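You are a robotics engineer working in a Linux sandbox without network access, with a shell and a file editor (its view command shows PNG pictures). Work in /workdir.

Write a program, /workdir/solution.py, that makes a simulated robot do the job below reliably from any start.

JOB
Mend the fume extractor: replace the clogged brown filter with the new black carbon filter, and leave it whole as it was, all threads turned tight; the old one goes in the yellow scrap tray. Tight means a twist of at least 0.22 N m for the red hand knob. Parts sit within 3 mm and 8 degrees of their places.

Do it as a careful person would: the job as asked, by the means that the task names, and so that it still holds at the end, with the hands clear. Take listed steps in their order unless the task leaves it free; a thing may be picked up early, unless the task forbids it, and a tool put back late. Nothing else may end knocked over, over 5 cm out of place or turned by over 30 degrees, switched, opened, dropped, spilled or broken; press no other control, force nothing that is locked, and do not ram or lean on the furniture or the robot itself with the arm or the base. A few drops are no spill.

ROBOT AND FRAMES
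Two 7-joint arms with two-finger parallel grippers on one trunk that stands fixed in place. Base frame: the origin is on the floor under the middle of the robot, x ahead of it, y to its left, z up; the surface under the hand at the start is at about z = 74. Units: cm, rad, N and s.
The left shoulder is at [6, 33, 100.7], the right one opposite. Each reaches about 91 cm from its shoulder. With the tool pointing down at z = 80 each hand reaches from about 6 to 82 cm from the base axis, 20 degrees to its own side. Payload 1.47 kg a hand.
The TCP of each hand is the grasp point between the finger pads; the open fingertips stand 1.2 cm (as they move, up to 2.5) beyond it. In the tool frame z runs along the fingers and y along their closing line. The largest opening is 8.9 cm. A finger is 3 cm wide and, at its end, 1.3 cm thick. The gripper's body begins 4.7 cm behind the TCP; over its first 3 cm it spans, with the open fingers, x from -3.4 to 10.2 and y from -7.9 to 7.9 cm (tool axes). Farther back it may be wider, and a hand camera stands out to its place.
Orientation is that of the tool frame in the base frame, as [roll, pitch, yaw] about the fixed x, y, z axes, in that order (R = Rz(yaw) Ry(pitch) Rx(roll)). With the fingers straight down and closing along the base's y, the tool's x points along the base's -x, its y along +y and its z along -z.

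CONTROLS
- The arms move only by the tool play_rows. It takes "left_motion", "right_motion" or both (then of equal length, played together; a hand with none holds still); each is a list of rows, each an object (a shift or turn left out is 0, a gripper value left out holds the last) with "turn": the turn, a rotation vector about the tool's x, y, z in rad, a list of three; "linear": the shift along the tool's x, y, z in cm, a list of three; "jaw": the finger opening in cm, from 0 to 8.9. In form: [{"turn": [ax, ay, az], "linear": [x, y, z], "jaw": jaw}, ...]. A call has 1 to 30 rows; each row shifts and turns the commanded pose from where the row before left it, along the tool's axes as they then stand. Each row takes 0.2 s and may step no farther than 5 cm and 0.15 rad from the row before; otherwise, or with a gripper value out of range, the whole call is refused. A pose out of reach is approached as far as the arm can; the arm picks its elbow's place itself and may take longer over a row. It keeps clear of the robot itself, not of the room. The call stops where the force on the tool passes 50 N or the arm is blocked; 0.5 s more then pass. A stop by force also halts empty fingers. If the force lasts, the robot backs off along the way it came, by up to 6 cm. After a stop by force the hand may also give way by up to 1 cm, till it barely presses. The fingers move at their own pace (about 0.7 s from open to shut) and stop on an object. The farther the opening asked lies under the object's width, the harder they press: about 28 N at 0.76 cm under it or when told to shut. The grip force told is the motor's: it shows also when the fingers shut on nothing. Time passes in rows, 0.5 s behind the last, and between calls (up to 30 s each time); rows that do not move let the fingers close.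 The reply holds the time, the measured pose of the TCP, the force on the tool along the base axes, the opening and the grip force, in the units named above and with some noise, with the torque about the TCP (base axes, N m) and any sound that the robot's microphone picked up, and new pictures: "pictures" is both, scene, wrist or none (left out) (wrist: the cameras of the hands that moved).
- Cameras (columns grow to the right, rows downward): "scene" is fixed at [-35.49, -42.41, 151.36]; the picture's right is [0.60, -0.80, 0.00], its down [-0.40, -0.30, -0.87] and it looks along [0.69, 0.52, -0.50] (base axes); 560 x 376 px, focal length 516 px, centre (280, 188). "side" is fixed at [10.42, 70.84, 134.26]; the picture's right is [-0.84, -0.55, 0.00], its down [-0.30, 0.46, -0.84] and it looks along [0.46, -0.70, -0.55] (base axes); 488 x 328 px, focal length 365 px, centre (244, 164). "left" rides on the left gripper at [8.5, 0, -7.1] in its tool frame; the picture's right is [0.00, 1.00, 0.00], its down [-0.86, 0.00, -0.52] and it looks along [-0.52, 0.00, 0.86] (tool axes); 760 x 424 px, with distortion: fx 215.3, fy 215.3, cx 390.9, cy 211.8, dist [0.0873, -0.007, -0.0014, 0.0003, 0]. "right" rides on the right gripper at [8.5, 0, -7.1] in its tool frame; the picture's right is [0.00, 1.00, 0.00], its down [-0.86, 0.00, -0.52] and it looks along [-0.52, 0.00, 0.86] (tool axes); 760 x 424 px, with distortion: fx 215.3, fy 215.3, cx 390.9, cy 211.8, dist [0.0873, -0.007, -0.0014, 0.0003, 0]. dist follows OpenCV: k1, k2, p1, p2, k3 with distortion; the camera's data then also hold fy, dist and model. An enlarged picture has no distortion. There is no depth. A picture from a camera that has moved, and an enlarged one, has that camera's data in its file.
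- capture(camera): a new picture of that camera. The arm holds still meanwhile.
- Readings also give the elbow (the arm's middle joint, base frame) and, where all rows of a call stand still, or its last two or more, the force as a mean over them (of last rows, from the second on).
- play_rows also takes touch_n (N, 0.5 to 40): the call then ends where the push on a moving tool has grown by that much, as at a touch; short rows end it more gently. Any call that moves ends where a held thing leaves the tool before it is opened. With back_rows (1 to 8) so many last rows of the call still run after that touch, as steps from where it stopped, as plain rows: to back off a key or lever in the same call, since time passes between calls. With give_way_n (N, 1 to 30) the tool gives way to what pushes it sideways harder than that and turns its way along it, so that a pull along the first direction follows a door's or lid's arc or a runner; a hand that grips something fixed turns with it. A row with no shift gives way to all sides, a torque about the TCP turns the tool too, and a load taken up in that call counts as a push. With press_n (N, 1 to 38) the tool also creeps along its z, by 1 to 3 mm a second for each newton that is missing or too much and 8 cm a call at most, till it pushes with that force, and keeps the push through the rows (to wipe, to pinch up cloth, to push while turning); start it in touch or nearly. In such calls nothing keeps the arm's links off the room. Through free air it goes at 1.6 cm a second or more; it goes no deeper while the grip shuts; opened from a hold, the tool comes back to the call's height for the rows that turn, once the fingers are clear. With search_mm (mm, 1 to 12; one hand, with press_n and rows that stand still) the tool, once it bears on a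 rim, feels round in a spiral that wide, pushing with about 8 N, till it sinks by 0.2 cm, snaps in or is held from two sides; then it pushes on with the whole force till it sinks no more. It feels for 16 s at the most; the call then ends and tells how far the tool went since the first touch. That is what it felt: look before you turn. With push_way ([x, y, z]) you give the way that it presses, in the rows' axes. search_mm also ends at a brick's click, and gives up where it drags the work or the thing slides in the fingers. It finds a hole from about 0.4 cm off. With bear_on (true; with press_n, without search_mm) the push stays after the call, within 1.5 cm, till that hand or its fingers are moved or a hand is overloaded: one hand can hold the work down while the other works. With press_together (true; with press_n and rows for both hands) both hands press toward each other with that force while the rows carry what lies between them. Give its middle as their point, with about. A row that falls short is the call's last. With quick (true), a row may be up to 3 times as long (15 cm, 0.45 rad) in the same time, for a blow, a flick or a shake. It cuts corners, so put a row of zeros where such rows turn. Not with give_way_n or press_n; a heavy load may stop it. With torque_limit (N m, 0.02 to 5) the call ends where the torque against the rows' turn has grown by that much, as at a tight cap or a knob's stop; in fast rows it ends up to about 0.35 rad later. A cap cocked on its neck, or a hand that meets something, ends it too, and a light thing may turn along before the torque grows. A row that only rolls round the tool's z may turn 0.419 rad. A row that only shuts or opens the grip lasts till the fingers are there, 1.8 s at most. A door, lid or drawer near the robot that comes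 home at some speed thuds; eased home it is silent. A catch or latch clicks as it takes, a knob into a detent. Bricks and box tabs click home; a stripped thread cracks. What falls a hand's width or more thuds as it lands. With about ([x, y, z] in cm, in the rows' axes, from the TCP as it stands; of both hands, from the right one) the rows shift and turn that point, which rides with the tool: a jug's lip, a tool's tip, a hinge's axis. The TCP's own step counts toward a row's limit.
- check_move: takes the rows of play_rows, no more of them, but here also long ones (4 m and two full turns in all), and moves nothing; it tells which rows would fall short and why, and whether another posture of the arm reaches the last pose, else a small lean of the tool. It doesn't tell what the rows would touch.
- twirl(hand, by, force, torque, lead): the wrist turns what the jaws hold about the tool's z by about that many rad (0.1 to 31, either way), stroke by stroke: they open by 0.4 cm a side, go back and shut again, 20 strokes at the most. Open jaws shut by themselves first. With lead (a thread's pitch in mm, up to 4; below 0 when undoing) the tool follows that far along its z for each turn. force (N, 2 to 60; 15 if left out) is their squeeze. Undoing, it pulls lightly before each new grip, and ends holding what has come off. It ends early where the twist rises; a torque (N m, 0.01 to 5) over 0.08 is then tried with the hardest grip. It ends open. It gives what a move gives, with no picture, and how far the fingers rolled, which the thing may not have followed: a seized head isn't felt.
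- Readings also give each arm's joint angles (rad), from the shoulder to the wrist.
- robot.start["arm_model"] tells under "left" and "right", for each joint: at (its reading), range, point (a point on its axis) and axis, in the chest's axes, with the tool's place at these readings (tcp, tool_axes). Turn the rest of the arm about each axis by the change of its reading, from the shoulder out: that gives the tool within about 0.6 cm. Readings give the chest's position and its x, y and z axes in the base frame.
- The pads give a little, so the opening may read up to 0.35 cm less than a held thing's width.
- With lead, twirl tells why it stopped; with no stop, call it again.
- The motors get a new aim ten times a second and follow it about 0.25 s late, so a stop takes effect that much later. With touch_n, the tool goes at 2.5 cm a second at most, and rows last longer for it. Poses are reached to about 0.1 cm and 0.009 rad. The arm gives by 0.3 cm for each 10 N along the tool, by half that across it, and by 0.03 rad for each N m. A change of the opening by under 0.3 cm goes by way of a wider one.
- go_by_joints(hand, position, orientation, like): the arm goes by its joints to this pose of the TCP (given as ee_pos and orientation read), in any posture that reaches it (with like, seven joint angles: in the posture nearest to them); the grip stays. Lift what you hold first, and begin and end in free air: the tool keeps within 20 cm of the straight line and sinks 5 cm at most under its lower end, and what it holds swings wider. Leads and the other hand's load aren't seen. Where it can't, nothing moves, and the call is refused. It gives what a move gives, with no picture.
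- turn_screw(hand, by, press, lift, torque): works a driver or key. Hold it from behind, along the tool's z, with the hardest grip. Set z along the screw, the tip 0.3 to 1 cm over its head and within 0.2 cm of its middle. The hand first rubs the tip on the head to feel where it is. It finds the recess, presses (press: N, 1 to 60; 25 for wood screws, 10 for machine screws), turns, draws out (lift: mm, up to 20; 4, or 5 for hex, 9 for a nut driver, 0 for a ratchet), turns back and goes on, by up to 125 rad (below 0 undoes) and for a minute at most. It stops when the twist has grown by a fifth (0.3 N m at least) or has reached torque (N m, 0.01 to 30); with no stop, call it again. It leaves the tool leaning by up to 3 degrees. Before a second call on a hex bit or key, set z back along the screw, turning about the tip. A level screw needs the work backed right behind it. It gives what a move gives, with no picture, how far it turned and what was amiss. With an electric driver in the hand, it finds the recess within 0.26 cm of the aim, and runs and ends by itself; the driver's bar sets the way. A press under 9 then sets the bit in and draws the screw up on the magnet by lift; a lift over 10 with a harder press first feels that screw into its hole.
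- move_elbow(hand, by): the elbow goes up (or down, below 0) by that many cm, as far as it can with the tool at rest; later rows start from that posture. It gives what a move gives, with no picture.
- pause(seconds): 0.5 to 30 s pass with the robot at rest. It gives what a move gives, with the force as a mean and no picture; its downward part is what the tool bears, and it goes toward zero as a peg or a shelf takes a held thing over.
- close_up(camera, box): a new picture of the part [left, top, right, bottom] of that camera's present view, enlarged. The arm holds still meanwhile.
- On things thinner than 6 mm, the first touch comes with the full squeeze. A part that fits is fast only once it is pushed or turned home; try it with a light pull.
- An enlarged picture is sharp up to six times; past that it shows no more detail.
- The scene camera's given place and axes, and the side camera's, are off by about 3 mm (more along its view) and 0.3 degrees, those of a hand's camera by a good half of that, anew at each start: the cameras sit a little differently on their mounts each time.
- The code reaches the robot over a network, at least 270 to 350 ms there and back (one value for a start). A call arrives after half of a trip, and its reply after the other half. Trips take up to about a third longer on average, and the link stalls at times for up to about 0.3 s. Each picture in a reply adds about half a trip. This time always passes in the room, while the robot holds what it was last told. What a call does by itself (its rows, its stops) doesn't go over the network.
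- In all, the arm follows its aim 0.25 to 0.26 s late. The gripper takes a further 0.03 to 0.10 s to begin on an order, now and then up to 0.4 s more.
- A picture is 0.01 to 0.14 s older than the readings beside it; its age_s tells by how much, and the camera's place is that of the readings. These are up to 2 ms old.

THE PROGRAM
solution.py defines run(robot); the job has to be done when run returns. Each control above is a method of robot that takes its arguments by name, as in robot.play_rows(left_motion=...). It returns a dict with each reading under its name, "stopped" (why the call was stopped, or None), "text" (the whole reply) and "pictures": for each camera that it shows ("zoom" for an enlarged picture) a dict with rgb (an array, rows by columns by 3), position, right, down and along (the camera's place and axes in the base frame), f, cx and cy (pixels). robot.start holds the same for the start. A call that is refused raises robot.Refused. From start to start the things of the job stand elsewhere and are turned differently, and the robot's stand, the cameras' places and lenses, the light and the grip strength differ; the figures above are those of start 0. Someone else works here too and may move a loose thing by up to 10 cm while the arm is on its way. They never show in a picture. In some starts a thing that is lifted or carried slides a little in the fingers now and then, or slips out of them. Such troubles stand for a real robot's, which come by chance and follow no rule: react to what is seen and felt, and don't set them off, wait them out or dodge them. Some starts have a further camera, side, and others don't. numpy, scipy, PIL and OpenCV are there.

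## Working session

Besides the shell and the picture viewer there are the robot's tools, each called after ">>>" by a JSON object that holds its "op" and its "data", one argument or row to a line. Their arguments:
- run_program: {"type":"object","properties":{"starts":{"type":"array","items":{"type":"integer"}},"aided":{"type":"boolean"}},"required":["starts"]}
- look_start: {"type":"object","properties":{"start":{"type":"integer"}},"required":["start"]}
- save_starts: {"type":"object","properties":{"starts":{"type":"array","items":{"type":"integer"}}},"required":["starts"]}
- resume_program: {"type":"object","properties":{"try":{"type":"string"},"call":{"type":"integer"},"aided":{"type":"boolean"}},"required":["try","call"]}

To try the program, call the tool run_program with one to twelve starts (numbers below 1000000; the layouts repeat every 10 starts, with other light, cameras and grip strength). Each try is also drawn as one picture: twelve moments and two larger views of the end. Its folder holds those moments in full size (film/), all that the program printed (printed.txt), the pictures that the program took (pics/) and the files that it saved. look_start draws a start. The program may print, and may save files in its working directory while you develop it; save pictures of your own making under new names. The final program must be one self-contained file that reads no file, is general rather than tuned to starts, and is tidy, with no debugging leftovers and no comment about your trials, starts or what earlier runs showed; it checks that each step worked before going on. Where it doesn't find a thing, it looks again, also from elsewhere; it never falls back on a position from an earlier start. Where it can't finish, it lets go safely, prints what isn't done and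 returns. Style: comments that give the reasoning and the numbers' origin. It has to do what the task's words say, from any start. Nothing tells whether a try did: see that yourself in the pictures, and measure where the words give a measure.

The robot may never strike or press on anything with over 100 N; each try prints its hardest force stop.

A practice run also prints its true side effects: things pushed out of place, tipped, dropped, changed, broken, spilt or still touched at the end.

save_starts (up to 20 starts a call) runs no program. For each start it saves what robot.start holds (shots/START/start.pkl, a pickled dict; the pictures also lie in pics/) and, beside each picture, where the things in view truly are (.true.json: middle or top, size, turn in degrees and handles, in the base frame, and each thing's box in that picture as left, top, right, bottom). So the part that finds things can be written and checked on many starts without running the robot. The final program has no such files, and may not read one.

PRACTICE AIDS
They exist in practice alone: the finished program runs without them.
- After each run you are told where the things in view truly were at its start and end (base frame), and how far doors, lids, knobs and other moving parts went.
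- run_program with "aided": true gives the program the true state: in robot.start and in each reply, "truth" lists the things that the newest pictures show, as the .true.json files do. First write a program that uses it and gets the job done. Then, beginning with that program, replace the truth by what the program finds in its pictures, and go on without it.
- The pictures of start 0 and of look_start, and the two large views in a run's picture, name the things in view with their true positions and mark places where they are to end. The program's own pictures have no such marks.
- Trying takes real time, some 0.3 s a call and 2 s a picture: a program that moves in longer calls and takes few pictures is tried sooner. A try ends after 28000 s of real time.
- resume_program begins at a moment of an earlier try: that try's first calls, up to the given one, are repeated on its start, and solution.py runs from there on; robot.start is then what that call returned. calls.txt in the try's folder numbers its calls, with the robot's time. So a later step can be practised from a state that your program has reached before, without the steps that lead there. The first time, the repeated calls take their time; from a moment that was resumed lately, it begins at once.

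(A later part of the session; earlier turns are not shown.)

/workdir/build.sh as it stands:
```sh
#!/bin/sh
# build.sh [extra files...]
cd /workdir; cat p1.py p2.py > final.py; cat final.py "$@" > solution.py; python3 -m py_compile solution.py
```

```bash
cd /workdir && sed -n 420,1000p p2.py
```

```text
        if not any(fit.quality > 0.75 for fit in fits):
            fits += self.scan(view, part, middle, 10)
        if not fits:
            return None
        pose = best_first(fits)[0].pose
        self.known[part] = pose.spun_like(self.known.get(part, pose))
        return self.known[part]

    def whereabouts(self, part):
        """Where the part may be, with a tool pose to look at it from: first where it last lay, then
        whatever shows from one lookout after another."""
        hand = self.hand
        if part in self.known:
            yield self.known[part], Pose(at(self.known[part].p, self.table + TRAVEL), hand.downward())
        tiles = [self.stud.p + [x, y, part.mark] for x, y in ((-8, -13), (-8, 13))]
        for shift, yaw in (((-13, 0), 0), ((4, -8), 1.5), ((-4, 16), 0), ((-22, 0), 0), ((-4, -22), 0), ((0, 8), 3)):
            self.to_lookout(shift, yaw)
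            view = hand.look()
            fits = self.scan(view, part, self.stud.p + [-8, 0, part.mark], 40)
            for tile in tiles:
                if not fits:
                    fits = self.scan(hand.look(tile, 20), part, tile, 20)
            for fit in fits[:3]:  # down the line of sight, so that nothing comes between
                nearer = view.along_ray(fit.pose.p, view.camera.p[2] + TRAVEL - LOOKOUT)
                yield fit.pose, view.tool.shifted(nearer - view.camera.p)

    def find(self, part):
        """Bring the open hand over the part, ready to go down for it; tells its pose, or None.

        The hand sinks only toward what it has just seen, and until two looks in a row agree.
        """
        for guess, viewpoint in self.whereabouts(part):
            self.pass_over(viewpoint)
            pose = self.see(part, guess)
            for _ in range(3):
                grasp = None if pose is None else self.grasp(part, pose)
                if grasp is None:
                    break
                self.approach(grasp.shifted(-grasp.axis * 4.5))
                aim, pose = pose, self.see(part, pose)
                if pose is not None and length(part.middle(pose) - part.middle(aim)) < 1 and pose.axis @ aim.axis > 0.9:
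                    return pose
        return None

    def check_grip(self):
        """See how the part sits in the fingers; it may have slid since it was gripped."""
        part, hand = self.hand.load, self.hand
        view = hand.look(part.middle(hand.pose @ self.held), 5.5)
        expected = view.tool @ self.held
        fit = track(view, part, expected)
        if fit.quality < 0.75:  # between flat pads it can only slide, and swing about the closing line
            points = [part.middle(expected) + view.tool.R[:, 0] * x for x in (-1.0, -0.5, 0.0, 0.5, 1.0)]
            axes = turn(np.outer(np.arange(-0.6, 0.61, 0.1), view.tool.R[:, 1])) @ expected.R
            fits = sightings(view, part, points, points[2][2] + np.arange(-1.2, 0.7, 0.3), axes)
            fit = best_first([fit] + [fit for fit in fits if fit.pose.axis @ expected.axis > 0.5])[0]
        if fit.quality < SURE:
            raise Setback(f"the {part.name} cannot be made out in the fingers")
        self.held = view.tool.inverse() @ fit.pose.spun_like(expected)

    # ---- keeping clear

    def surroundings(self, points, part):
        """How far each point is beside each known thing but the part, and how far above it."""
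        def from_square(square):
            return np.abs(square.inverse().point(points)[:, :2]).max(1)

        def from_axis(place):
            return length((points - place)[:, :2])

        things = [(from_square(self.stud) - HOUSING, self.table + HOUSING),
                  (from_axis(self.stud.p) - 0.5, self.table + STUD_TOP),
                  (np.abs(from_square(self.tray) - TRAY_HALF) - 0.3, self.table + TRAY_RIM)]
        for other, pose in self.known.items():
            if other is not part:
                things += [(from_axis(pose.p) - other.radius, pose.p[2] + other.body),
                           (from_axis(pose.p) - other.width / 2, pose.p[2] + other.height)]
        return np.array([beside for beside, _ in things]), np.array([points[:, 2] - top for _, top in things])

    def clearance(self, tool, part):
        """The least room between the open gripper at this pose and anything but the part."""
        points = tool.point(gripper_points(OPEN))
        ahead, _, height = self.stud.inverse().point(points).T
        # The leaflet may stand right behind the extractor, or behind a part that lies farther
        # back. It leans away by half its height.
        leaflet = max(HOUSING, self.stud.inverse().point(tool.point(UP * TIP))[0]) + 2.5 + 0.5 * height
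        return min(np.maximum(*self.surroundings(points, part)).min(), (leaflet - ahead).min(),
                   height.min() + 1.0)  # the fingertips are meant to come close to the table

    def roomiest(self, tools, part, least):
        """Those of these tool poses that have room and are in reach: the roomiest first, else in their order."""
        room = np.array([min(self.clearance(tool, part), 1.2)
                         - sum(angle_between(tool.R, axes) < 0.2 for axes in self.shunned) for tool in tools])
        order = np.argsort(-np.round(room / 0.3), kind="stable")
        return (tools[i] for i in order if room[i] > least and self.hand.reaches(tools[i]))

    def least_height(self, tool):
        """How low the loaded hand may be at this place and keep 1 cm from all that is known."""
        part = self.hand.load
        points = np.vstack([tool.point(gripper_points(part.width)), part.bulk(tool @ self.held)])
        beside, above = self.surroundings(points, part)
        return tool.p[2] + (1.0 - above[beside < 1.0]).max(initial=self.table + CARRY - points[:, 2].min())

    # ---- moving

    def pass_over(self, target):
        """Take the empty hand up and across, over everything, to this pose or above it."""
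        self.hand.rise(self.table + TRAVEL)
        self.hand.go(Pose(at(target.p, max(self.table + TRAVEL, target.p[2])), target.R))

    def approach(self, target):
        """Take the empty hand to a pose near things, going down by touch."""
        hand = self.hand
        if not hand.pose.near(Pose(at(target.p, hand.pose.p[2]), target.R), 2.0, 0.3):
            self.pass_over(target)
        if not hand.pose.near(target, 0.3, 0.03) and (hand.feel(target) or not hand.pose.near(target, 1.5, 0.2)):
            raise Setback("the hand did not get where it was sent")

    def carry(self, target):
        """Bring the load over a place at 7.5 cm/s, as low as things allow: should it slip, it falls little."""
        hand, step = self.hand, 1.5
        way = hand.way(Pose(at(target.p, hand.pose.p[2]), target.R), step)
        heights = [self.least_height(tool) for tool in way]
        poses = way[:1]
        for tool, z in zip(way[1:], np.maximum(heights[:-1], heights[1:])):
            climb = z - poses[-1].p[2]
            count = int(abs(climb) / step + 0.7)  # a slight climb is taken in stride
            poses += [poses[-1].shifted(UP * climb * k / count) for k in range(1, count + 1)]
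            poses.append(Pose(at(tool.p, z), tool.R))
        hand.follow(poses)
        if not hand.pose.near(poses[-1], 1.0, 0.1):
            raise Setback("the load did not get where it was sent")

    def on_stud(self, pose):
        return (length((pose.point(UP) - self.stud.p)[:2]) < 0.6 and pose.tilt < 0.3
                and HOUSING - 1 < pose.p[2] - self.table < STUD_TOP + 0.2)

    def grasp(self, part, pose):
        """A tool pose with the fingers round the part's hub or across the knob; None if there is none."""
        axis = pose.axis if pose.tilt > 0.07 else UP
        place = pose.point(UP * part.height) + axis * (TIP - part.depth)
        if self.on_stud(pose):
            return Pose(at(self.stud.p, place[2]), self.hand.downward())
        if part is KNOB:
            tools = self.cross_grasps(pose)
        else:
            tools = [Pose(place, lean(axis) @ self.hand.downward(yaw)) for yaw in YAWS]
        # A tumbled knob that cannot be righted where it lies is moved to more room first. The
        # gripper's outline is some 0.5 cm too generous, so that much overlap is worth a try by touch.
        righting = self.righting_grasp(pose, 0.1) if part is KNOB and pose.tilt > 0.2 else None
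        return righting or next(self.roomiest(tools, part, -0.5), None)

    def cross_grasps(self, pose):
        """Grips across the knob with the closing line level, the steepest first."""
        heading = self.hand.sign * np.arctan2(pose.axis[1], pose.axis[0]) - 0.3
        yaws = YAWS if np.sin(pose.tilt) < 0.2 else sorted(wrap(np.array([heading, heading + np.pi])), key=abs)
        tools = []
        for pitch in (0.0, -0.3, 0.3, 0.5, -0.6, -0.95):
            for yaw in yaws:
                R = self.hand.downward(yaw, pitch)
                # The knob well between the pads, but their lower corner 0.3 over what it lies on.
                place = KNOB.middle(pose) - R[:, 2] * 1.6
                place[2] = max(place[2], KNOB.lowest(pose) + 0.3 + TIP * np.cos(pitch) + 1.5 * abs(np.sin(pitch)))
                tools.append(Pose(place, R))
        return tools

    def righting_grasp(self, pose, least):
        """A grip from which pitching the hand stands the knob up, or takes it from its top to its side."""
        def tilt_after(tool):
            axis = pose.axis @ tool.R
            return abs(upright_pitch(axis) - laying_pitch(axis))

        goal = 0.3 if pose.tilt < 2.0 else np.pi / 2 + 0.25
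        tools = [tool for tool in self.cross_grasps(pose) if tilt_after(tool) < goal]
        return next(self.roomiest(tools, KNOB, least), None)

    def pick(self, part, pose):
        """Go down round the part, look once more, grip it and lift it."""
        hand = self.hand
        grasp = self.grasp(part, pose)
        if grasp is None:
            raise Setback(f"the {part.name} lies out of reach")
        self.approach(grasp.shifted(-grasp.axis * 4.5))
        hand.settle(grasp.shifted(-grasp.axis * 2.5), 0.15)
        touched = hand.feel(grasp)
        if length(hand.pose.p - grasp.p) > (0.35 if touched else 1.0):
            raise Setback(f"the fingers did not get down to the {part.name}")
        fit = track(hand.look(part.middle(pose), 5.5), part, pose)
        moved = part.middle(fit.pose) - part.middle(pose)
        if fit.quality < SURE or length(moved) > 0.7:
            raise Setback(f"the {part.name} is no longer where it was seen")
        stacked = self.on_stud(pose)
        if not touched:
            hand.settle(grasp if stacked else grasp.shifted(moved), 0.07)
        hand.shut(part)
        self.shunned.clear()
        if stacked and part is KNOB:
            self.unscrew()
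            self.held = Pose(UP * (TIP - part.depth + part.height), hand.downward())
        else:
            self.held = hand.pose.inverse() @ pose.shifted(moved)
        # Straight up and slowly, until it is off the stud or free of what it leant on.
        lift = max(self.table + STUD_TOP + 0.7 - pose.p[2], 2.0) if stacked else 2.0
        hand.go(hand.pose.shifted(UP * lift), 1.0)
        self.check_grip()

    def unscrew(self):
        """The stud has a thread of 1 mm pitch; the knob comes off after six turns, or three calls."""
        self.tight = False
        for _ in range(8):
            self.hand.twirl(by=-31, lead=-1.0)
            if self.hand.holds(KNOB):
                self.hand.load = KNOB
                return
            if self.hand.gap < KNOB.width - 0.5:
                raise Setback("the knob left the fingers as it came off")
        raise Unfinished("the knob does not come off")

    def set_down(self, spot):
        """Lay the part in the fingers on a spot; False, with it still held, if something is in the way."""
        hand, part = self.hand, self.hand.load
        tools = []
        for yaw in YAWS:
            tool = Pose(np.zeros(3), hand.downward(yaw, laying_pitch(self.held.axis)))
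            lying = tool @ self.held
            tools.append(tool.shifted(spot - at(part.middle(lying), part.lowest(lying))))
        # A knob that can only be laid on its side must be left room to be righted from there.
        tool = next((tool for tool in self.roomiest(tools, part, 0.0)
                     if lying.tilt < 1.0 or self.righting_grasp(tool @ self.held, 0.6)), None)
        if tool is None:
            return False
        self.carry(tool)
        touched = hand.feel(tool.shifted(-UP * 1.5), 3.0, 0.4)
        if not touched or hand.pose.p[2] > tool.p[2] + 1.0:
            self.check_grip()
            if not touched or part.lowest(hand.pose @ self.held) > spot[2] + 1.0:
                return False
        self.release()
        return True

    def release(self):
        hand = self.hand
        self.known[hand.load] = hand.pose @ self.held
        hand.open()
        hand.back_off()

    def slants(self):
        """Whether the part sits so askew in the fingers that the hand must slant to hold it level."""
        return abs(upright_pitch(self.held.axis)) > 0.35

    def park(self):
        part = self.hand.load
        if not any(self.set_down(spot) for spot in islice(self.free_spots(part, self.slants()), 6)):
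            raise Setback(f"there is no free place for the {part.name}")

    def scrap(self):
        if not self.set_down(self.tray.p + UP * TRAY_FLOOR):
            raise Setback("the brown filter could not be laid in the tray")

    def fit(self):
        """Thread the part in the fingers on the stud, and let go once it is down."""
        hand, part = self.hand, self.hand.load
        if self.slants():  # lay it down, to take it again straight
            self.park()
            return
        if part is GUARD:  # its spokes as they were; failing that, a sixth of a turn on
            spins = self.guard_spin + SIXTH * np.array([0, 1, -1, 2, -2])
        else:
            spins = [(Pose(hand.pose.p, hand.downward()) @ self.held).spin]
        places = [Pose(self.stud.p + UP * (STUD_TOP + 0.7), turn(UP * spin)) for spin in spins]
        over = next((place for place in places if hand.reaches(place @ self.held.inverse())), places[0])
        self.carry(over @ self.held.inverse())
        for attempt in range(4):
            self.check_grip()
            tool = over @ self.held.inverse()
            hand.settle(tool)
            hand.feel(tool.shifted(-UP * 1.7), 3.0, 0.2)
            self.check_grip()
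            if attempt > 0 and self.stuck():  # the bore's edge is on the stud: feel round for the hole
                hand.play([{}] * 3, press_n=5, search_mm=4)
                self.check_grip()
            if not self.stuck():
                break
            hand.go(hand.pose.shifted(UP * 1.0), 0.5)
        else:
            raise Setback(f"the {part.name} does not go on the stud")
        if part is KNOB:
            self.release()
            self.tighten()
        else:  # the bore rubs on the stud with a few N on the way down
            hand.feel(tool.shifted(UP * (part.seat - STUD_TOP - 0.8)), 9.0, 0.3)
            self.release()
            self.known[part] = Pose(self.seat(part).p, self.known[part].R)

    def stuck(self):
        return (self.hand.pose @ self.held).p[2] > self.table + STUD_TOP - 0.2

    def tighten(self):
        """Turn the knob until the twist rises, seeing before each bout of strokes that it is on the stud."""
        hand = self.hand
        for _ in range(8):
            pose = self.see(KNOB, self.known[KNOB])
            if pose is None or not self.on_stud(pose):
                raise Setback("the knob has left the stud")
            grasp = self.grasp(KNOB, pose)
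            if hand.pose.p[2] > grasp.p[2] + 1.5:
                self.approach(grasp)
            hand.settle(Pose(grasp.p, hand.pose.R))
            self.tight = "torque" in hand.twirl(by=31, lead=1.0, torque=TORQUE)
            self.known[KNOB] = Pose(hand.pose.point(UP * (TIP - KNOB.depth + KNOB.height)))
            if self.tight:
                hand.back_off()
                return
        raise Setback("the knob turns without getting tight")

    def let_go(self):
        """Lay down what is still held, on a free spot or else where it is, and draw the open hand up."""
        hand = self.hand
        if hand.load is not None:
            try:
                self.park()
            except Setback:
                if hand.load is not None:
                    hand.feel(Pose(at(hand.pose.p, self.table), hand.pose.R), 3.0)
                    self.release()
        hand.open()
        if hand.pose.p[2] < self.table + TRAVEL - 4.5:
            hand.back_off()
        hand.rise(self.table + TRAVEL)

    # ---- the steps

    def is_parked(self, part, pose):
        """Level on the table, clear of the tray and the other parts, and not in the guard's only place."""
        others = all(length((pose.p - there.p)[:2]) > part.radius + other.radius
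                     for other, there in self.known.items() if other is not part)
        return (others and pose.tilt < 0.15 and abs(pose.p[2] - self.table) < 0.8
                and np.abs(self.tray.inverse().point(pose.p)[:2]).max() > TRAY_HALF
                and next(self.free_spots(GUARD), None) is not None)

    def is_scrapped(self, part, pose):
        inside = np.abs(self.tray.inverse().point(pose.p)[:2]).max() < TRAY_HALF - part.radius + 0.7
        return inside and pose.tilt < 0.1 and pose.p[2] < self.table + TRAY_FLOOR + 0.8

    def is_seated(self, part, pose):
        """Within the 3 mm and 8 degrees that the job allows, less what the camera may be out by."""
        turned = part is GUARD and abs(wrap(pose.spin - self.guard_spin, SIXTH)) > np.radians(4)
        return (self.on_stud(pose) and abs(pose.p[2] - self.table - part.seat) < 0.28
                and pose.tilt < np.radians(6) and not turned and (part is not KNOB or self.tight))

    def bring(self, part, put, in_place):
        """Find the part, take it and put it down, until a look shows it in place.

        One that has fallen into place for good is taken up again and put there properly.
        """
        for _ in range(TRIES):
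            try:
                self.let_go()
                self.survey()
                pose = self.find(part)
                if pose is None:
                    self.fetch(part)
                    continue
                if put != self.park or self.hand is self.helper or not in_place(part, pose):
                    self.pick(part, pose)
                    put()
                    pose = self.see(part, self.known[part])
                if pose is None or not in_place(part, pose):
                    raise Setback(f"the {part.name} is not in place yet")
                return
            except Setback as setback:
                print(f"Trying again: {setback}.")
                self.shunned.append(self.hand.pose.R)
        raise Unfinished(f"the {part.name} is not in place after {TRIES} tries")

    def fetch(self, part):
        """Have the other hand bring a part that the worker cannot find or get at."""
        if self.hand is self.helper:
            raise Unfinished(f"the {part.name} is not to be found within reach of either hand")
        self.change_hands(self.helper)
        self.bring(part, self.park, self.is_parked)
        self.change_hands(self.worker)

    def change_hands(self, hand):
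        self.to_lookout()
        self.stand_aside(self.hand)
        self.hand = hand
        self.shunned.clear()

    def find_spare(self):
        """Nothing is taken apart before the new filter has been seen."""
        self.survey()
        for guess, viewpoint in self.whereabouts(NEW):
            self.pass_over(viewpoint)
            if self.see(NEW, guess) is not None:
                return
        raise Unfinished("the black filter is nowhere to be seen")

    def steps(self):
        return [("finding the extractor", self.find_extractor),
                ("finding the black filter", self.find_spare),
                ("taking off the knob", lambda: self.bring(KNOB, self.park, self.is_parked)),
                ("taking off the guard", lambda: self.bring(GUARD, self.park, self.is_parked)),
                ("putting the brown filter in the tray", lambda: self.bring(OLD, self.scrap, self.is_scrapped)),
                ("fitting the black filter", lambda: self.bring(NEW, self.fit, self.is_seated)),
                ("fitting the guard", lambda: self.bring(GUARD, self.fit, self.is_seated)),
                ("screwing on the knob", lambda: self.bring(KNOB, self.fit, self.is_seated)),
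                ("clearing the hand", self.to_lookout)]


def run(robot):
    job = Job(robot)
    steps = job.steps()
    for index, (_, step) in enumerate(steps):
        try:
            step()
        except (Setback, Unfinished, robot.Refused) as reason:
            print(f"Stopped: {reason}. Not done: {', '.join(name for name, _ in steps[index:])}.")
            try:
                if job.hand is not None:
                    job.let_go()
            except (Setback, robot.Refused) as hindrance:
                print(f"The hand could not be drawn back: {hindrance}.")
            return
    print("Done: the black filter is in, the knob is tight and the brown filter lies in the tray.")
```

```bash
cd /workdir && cat dev.py; echo ------; cat ex3.py; echo ------; cat ex4.py; echo -----; cat vw.py; echo -----; cat logs.py; echo ----; cat ed.py; ls runs | tail -20
```

```text
# ---- dev harness
import sys as _sys, pickle as _pk, time as _time, traceback as _tb
_run = run
_NM = {KNOB: 'red hand knob', GUARD: 'wire guard', OLD: 'clogged brown filter', NEW: 'black carbon filter'}
class _Proxy:
    def __init__(s, r):
        s.r = r; s.start = r.start; s.Refused = r.Refused; s.T = {}; s.upd(r.start); s.n = 0; s.clock = 0; s.hook = None
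    def upd(s, r):
        for t in r.get('truth', []) or []: s.T[t['name']] = t
    def __getattr__(s, name):
        def call(**k):
            if s.hook: k = s.hook(name, k) or k
            r = getattr(s.r, name)(**k); s.upd(r); s.n += 1; s.clock = r.get('clock', s.clock)
            h = k.get('hand') or ('left' if 'left_motion' in k else 'right')
            if name in ('capture', 'close_up'): return r
            if name == 'check_move':
                if 'every row is in reach' not in r['text']: print('      check', r['text'][:90].replace('\n', ' '))
                return r
            if name != 'play_rows' or r['stopped'] or 'press_n' in k or 'jaw' in k[h + '_motion'][0]:
                print(f"   {s.n} {s.clock:6.1f} {name[:5]}", r[h + '_ee_pos'], 'F', r[h + '_ft_force'], 'gap', r[h + '_finger_gap'], 'j', np.round(r[h + '_joint angles'], 1).tolist(), (r['stopped'] or '')[:110])
            return r
        return call
_LOG = []
def _fmt(part, pose):
    if pose is None: return 'None'
    out = f"{np.round(pose.point(UP * part.height / 2), 2)} tilt {np.degrees(pose.tilt):.1f} spin {np.degrees(pose.spin):.0f}"
    t = _P.T.get(_NM[part])
    if t: out += f"  TRUE {t['centre']} {t['tilt']} {t['yaw']}"
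    return out
def _wrap(cls, name, show=None):
    f = getattr(cls, name)
    def g(self, *a, **k):
        if show is None: print(f"{_P.n} {_P.clock:6.1f} {name}", *[x.name for x in a if isinstance(x, Part)])
        r = f(self, *a, **k)
        if show is not None: print(f"{_P.n} {_P.clock:6.1f} {name}", show(self, a, r))
        return r
    setattr(cls, name, g)
for _n in ('bring', 'pick', 'park', 'scrap', 'fit', 'tighten', 'let_go', 'unscrew'): _wrap(Job, _n)
_wrap(Job, 'see', lambda s, a, r: a[0].name + ' ' + _fmt(a[0], r))
_wrap(Job, 'scan', lambda s, a, r: a[1].name + ' ' + ' | '.join(f'{x.quality:.2f} ' + _fmt(a[1], x.pose) for x in r))
_wrap(Job, 'check_grip', lambda s, a, r: f"held {np.round(s.held.p, 2)} " + _fmt(s.hand.load, s.hand.pose @ s.held))
_wrap(Job, 'survey', lambda s, a, r: f"tray {np.round(s.tray.p, 2)} {np.degrees(s.tray.spin):.0f} " + str(_P.T.get('yellow scrap tray', {}).get('centre')))
_wrap(Job, 'calibrate', lambda s, a, r: f"stud {np.round(s.stud.p, 3)} {np.degrees(s.stud.spin):.0f} guard {np.degrees(s.guard_spin):.1f} mount {np.round(s.hand.mount.p - MOUNT.p, 2)} {s.hand.side}")
_wrap(Job, 'set_down', lambda s, a, r: f"{a[0]} {r}")
def _tl(s, R):
    return f"tool tilt {np.degrees(np.arccos(min(1, -R[2, 2]))):.0f} toward {np.degrees(np.arctan2(-R[1, 2], -R[0, 2])):.0f} cam {np.degrees(np.arctan2(R[1, 0], R[0, 0])):.0f}"
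_wrap(Job, 'grasp', lambda s, a, r: 'None' if r is None else f"{np.round(r.p, 1)} {_tl(s, r.R)} clear {s.clearance(r, a[0]):.1f}")
_look = Hand.look
def _look2(self, *a):
    v = _look(self, *a)
    _LOG.append(dict(n=_P.n, by=_sys._getframe(1).f_code.co_name, jpg=cv2.imencode('.png', v.rgb.astype(np.uint8))[1], cam=(v.camera.p, v.camera.R), tool=(v.tool.p, v.tool.R), gap=v.gap, f=v.focal, c=v.centre, dist=v.dist, T=dict(_P.T)))
    return v
Hand.look = _look2
class _Tee:
    def __init__(s, out): s.f = open('trace.txt', 'w'); s.out = out
    def write(s, t):
        s.f.write(t)
        if t.startswith(('Stopped', 'Done', 'The hand', 'EXC', '!')): s.out.write(t[:150] + '\n')
    def flush(s): s.f.flush()
def run(robot):
    global _P
    _P = _Proxy(robot); out = _sys.stdout; _sys.stdout = _Tee(out)
    try: globals().get('_experiment', _run)(_P)
    except Exception as e: print('EXC ' + repr(e)); print(_tb.format_exc())
    finally:
        _sys.stdout.flush(); _sys.stdout = out; _pk.dump(_LOG, open('views.pkl', 'wb'))
------


def _experiment(P):
    seed = int(abs(P.start['left_ee_pos'][0] * 1000 + P.start['right_ee_pos'][1] * 100)) + _SEED; rng = np.random.default_rng(seed)
    job = Job(P)
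    for name, step in job.steps()[:3]: step()
    hand = job.hand
    res = []
    try:
        for k in range(_N):
            try:
                job.let_go(); job.pick(KNOB, job.find(KNOB))
                while True:
                    off = np.array([rng.uniform(-16, 5), rng.uniform(-18, 18), 0])
                    if 7 < length(off) < 20: break
                tool = Pose(job.stud.p + off, hand.downward(0, rng.choice([0, 0.6, -0.9])))
                job.carry(tool); hand.go(hand.pose.shifted(UP * rng.uniform(0, 3)))
                hand.open()
            except Setback as e:
                print('setup', e)
            hand.play([{}] * 10)
            job.let_go(); job.to_lookout(); hand.look()
            t = P.T['red hand knob']; c0 = P.clock
            line = f"{k} n{P.n} at {np.round(np.array(t['centre']) - job.stud.p, 0)} tilt {t['tilt']}"
            print('DROP', line); res.append(line)
            job.bring(KNOB, job.park, job.is_parked)
            res[-1] += f" -> ok {P.clock - c0:.0f}s tilt {P.T['red hand knob']['tilt']}"
    finally:
        open('res.txt', 'w').write('\n'.join(res) + '\n')
_SEED, _N = 0, 8
------


def _experiment(P):
    seed = int(abs(P.start['left_ee_pos'][0] * 1000 + P.start['right_ee_pos'][1] * 100)) + _SEED; rng = np.random.default_rng(seed)
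    job = Job(P); st = dict(d=None); res = []
    follow = Hand.follow
    def follow2(hand, poses):
        part = hand.load
        if part is not None and st['d'] is not None:
            d = np.array([length(((p @ job.held).p - job.stud.p)[:2]) for p in poses]) - st['d']
            k = np.nonzero(d[:-1] * d[1:] < 0)[0]
            if len(k):
                i = int(k[0]); rows = rows_through(poses)[:i + 2] + [{}]; rows[max(i - 1, 0)]['jaw'] = part.width + 0.8
                line = f"{part.name[:5]} {'out' if d[-1] > d[0] else 'in'} d {st['d']:.1f} h {(poses[i] @ job.held).p[2] - job.table:.1f} dir {np.degrees(np.arctan2(*(poses[i].p - job.stud.p)[1::-1])):.0f}"
                st['d'] = None; hand.load = None
                hand.play(rows); hand.play([{}] * 10); job.let_go(); job.to_lookout(); hand.look()
                t = P.T[_NM[part]]; st['c0'] = P.clock
                line += f" n{P.n} -> {np.round(np.array(t['centre']) - job.stud.p, 0)} tilt {t['tilt']}"
                print('DROP', line); res.append(line)
                raise Setback('staged')
        follow(hand, poses)
    Hand.follow = follow2
    def go(part, put, ok):
        st['d'] = rng.uniform(1, 13); n = len(res)
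        job.bring(part, put, ok)
        if len(res) > n: res[-1] += f" ok {P.clock - st['c0']:.0f}s"
    try:
        for name, step in job.steps()[:3]: step()
        for k in range(_NG):
            go(GUARD, job.park, job.is_parked); go(GUARD, job.fit, job.is_seated)
        go(GUARD, job.park, job.is_parked)
        go(OLD, job.scrap, job.is_scrapped)
        for k in range(_NF):
            go(NEW, job.fit, job.is_seated); go(NEW, job.park, job.is_parked)
    finally:
        open('res.txt', 'w').write('\n'.join(res) + '\n')
_SEED, _NG, _NF = 0, 3, 1
-----
import pickle,cv2,numpy as np
from final import *
def load(run):
    L=pickle.load(open(f'runs/{run}/views.pkl','rb'))
    for e in L:
        rgb=cv2.imdecode(e['jpg'],1); e['rgb']=rgb
        v=View(dict(rgb=rgb,f=e['f'][0],fy=e['f'][1],cx=e['c'][0]+.5,cy=e['c'][1]+.5,dist=e['dist']),Pose(*e['cam']),Pose(*e['tool']),e['gap'])
        e['v']=v
    return L
-----
import pickle,cv2,numpy as np
def load(p):
    L=pickle.load(open(p if p.endswith('.pkl') else p+'/log.pkl','rb'))
    for e in L:
        if e['pic']['rgb'].ndim<3: e['pic']['rgb']=cv2.imdecode(e['pic']['rgb'],1)
    return L
def mont(ims,cols,sc=1,out='m.png',tags=None):
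    ims=[cv2.resize(np.ascontiguousarray(i[...,::-1]),None,fx=sc,fy=sc,interpolation=cv2.INTER_AREA) for i in ims]
    h=max(i.shape[0] for i in ims); w=max(i.shape[1] for i in ims)
    M=np.zeros((h*((len(ims)+cols-1)//cols),w*cols,3),np.uint8)
    for k,i in enumerate(ims):
        if tags: cv2.putText(i,str(tags[k]),(3,12),0,0.45,(0,255,255),1)
        r,c=divmod(k,cols); M[r*h:r*h+i.shape[0],c*w:c*w+i.shape[1]]=i
    cv2.imwrite(out,M)
----
class Ed:
    def __init__(s,f): s.f=f; s.s=open(f).read()
    def __call__(s,a,b):
        assert s.s.count(a)==1,(s.s.count(a),a)
        s.s=s.s.replace(a,b); open(s.f,'w').write(s.s)
    def between(s,a,b,new):
        assert s.s.count(a)==1,(s.s.count(a),a)
        i=s.s.index(a); j=s.s.index(b,i); s.s=s.s[:i]+new+s.s[j:]; open(s.f,'w').write(s.s)
010_start36
010_start37
010_start38
010_start39
010_start40
010_start41
011_start31
012_start30
012_start32
012_start39
012_start40
013_start30
013_start31
013_start36
013_start37
014_start30
014_start31
014_start36
014_start37
014_start38
```

```bash
cd /workdir && for d in runs/014_start*; do echo $d; cat $d/res.txt; done; diff <(sed -n '/def carry/,/def on_stud/p' p2_v2.py) /dev/null | head -50
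```

```text
runs/014_start30
wire  out d 3.8 h 12.5 dir 178 n82 -> [-3. -0.  9.] tilt 11 ok 33s
wire  in d 6.9 h 12.5 dir -180 n127 -> [-22.   2.   1.] tilt 180
runs/014_start31
wire  out d 7.7 h 12.5 dir -179 n80 -> [-22.  -2.   2.] tilt 180
runs/014_start36
wire  out d 10.0 h 8.6 dir -96 n81 -> [ -0. -11.   5.] tilt 44 ok 193s
wire  in d 10.8 h 8.6 dir -77 n250 -> [  0. -16.   1.] tilt 0 ok 48s
wire  out d 5.4 h 12.5 dir 76 n297 -> [1. 2. 9.] tilt 10 ok 39s
wire  in d 12.1 h 8.6 dir 76 n343 -> [ 2. 16.  1.] tilt 0 ok 50s
wire  out d 2.4 h 12.5 dir 78 n392 -> [ 0. -0.  9.] tilt 0 ok 33s
wire  in d 7.4 h 10.2 dir 76 n436 -> [ 5. 21.  1.] tilt 180
runs/014_start37
wire  out d 5.3 h 12.5 dir -111 n80 -> [-1. -3.  9.] tilt 14 ok 35s
wire  in d 8.6 h 10.2 dir -112 n126 -> [ -1. -22.   1.] tilt 180
runs/014_start38
wire  out d 6.9 h 12.5 dir 175 n94 -> [-5. -0.  9.] tilt 20 ok 38s
wire  in d 3.4 h 12.5 dir 175 n143 -> [-21.   1.   1.] tilt 180
```

```bash
cd /workdir && ./build.sh dev.py && grep -c . solution.py && for d in runs/010_start*; do echo $d $(grep -c "slipped" $d/trace.txt); done
```

```text
1158
runs/010_start30 0
runs/010_start31 0
runs/010_start32 5
runs/010_start33 1
runs/010_start34 1
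runs/010_start35 0
runs/010_start36 0
runs/010_start37 0
runs/010_start38 0
runs/010_start39 1
runs/010_start40 2
runs/010_start41 0
```

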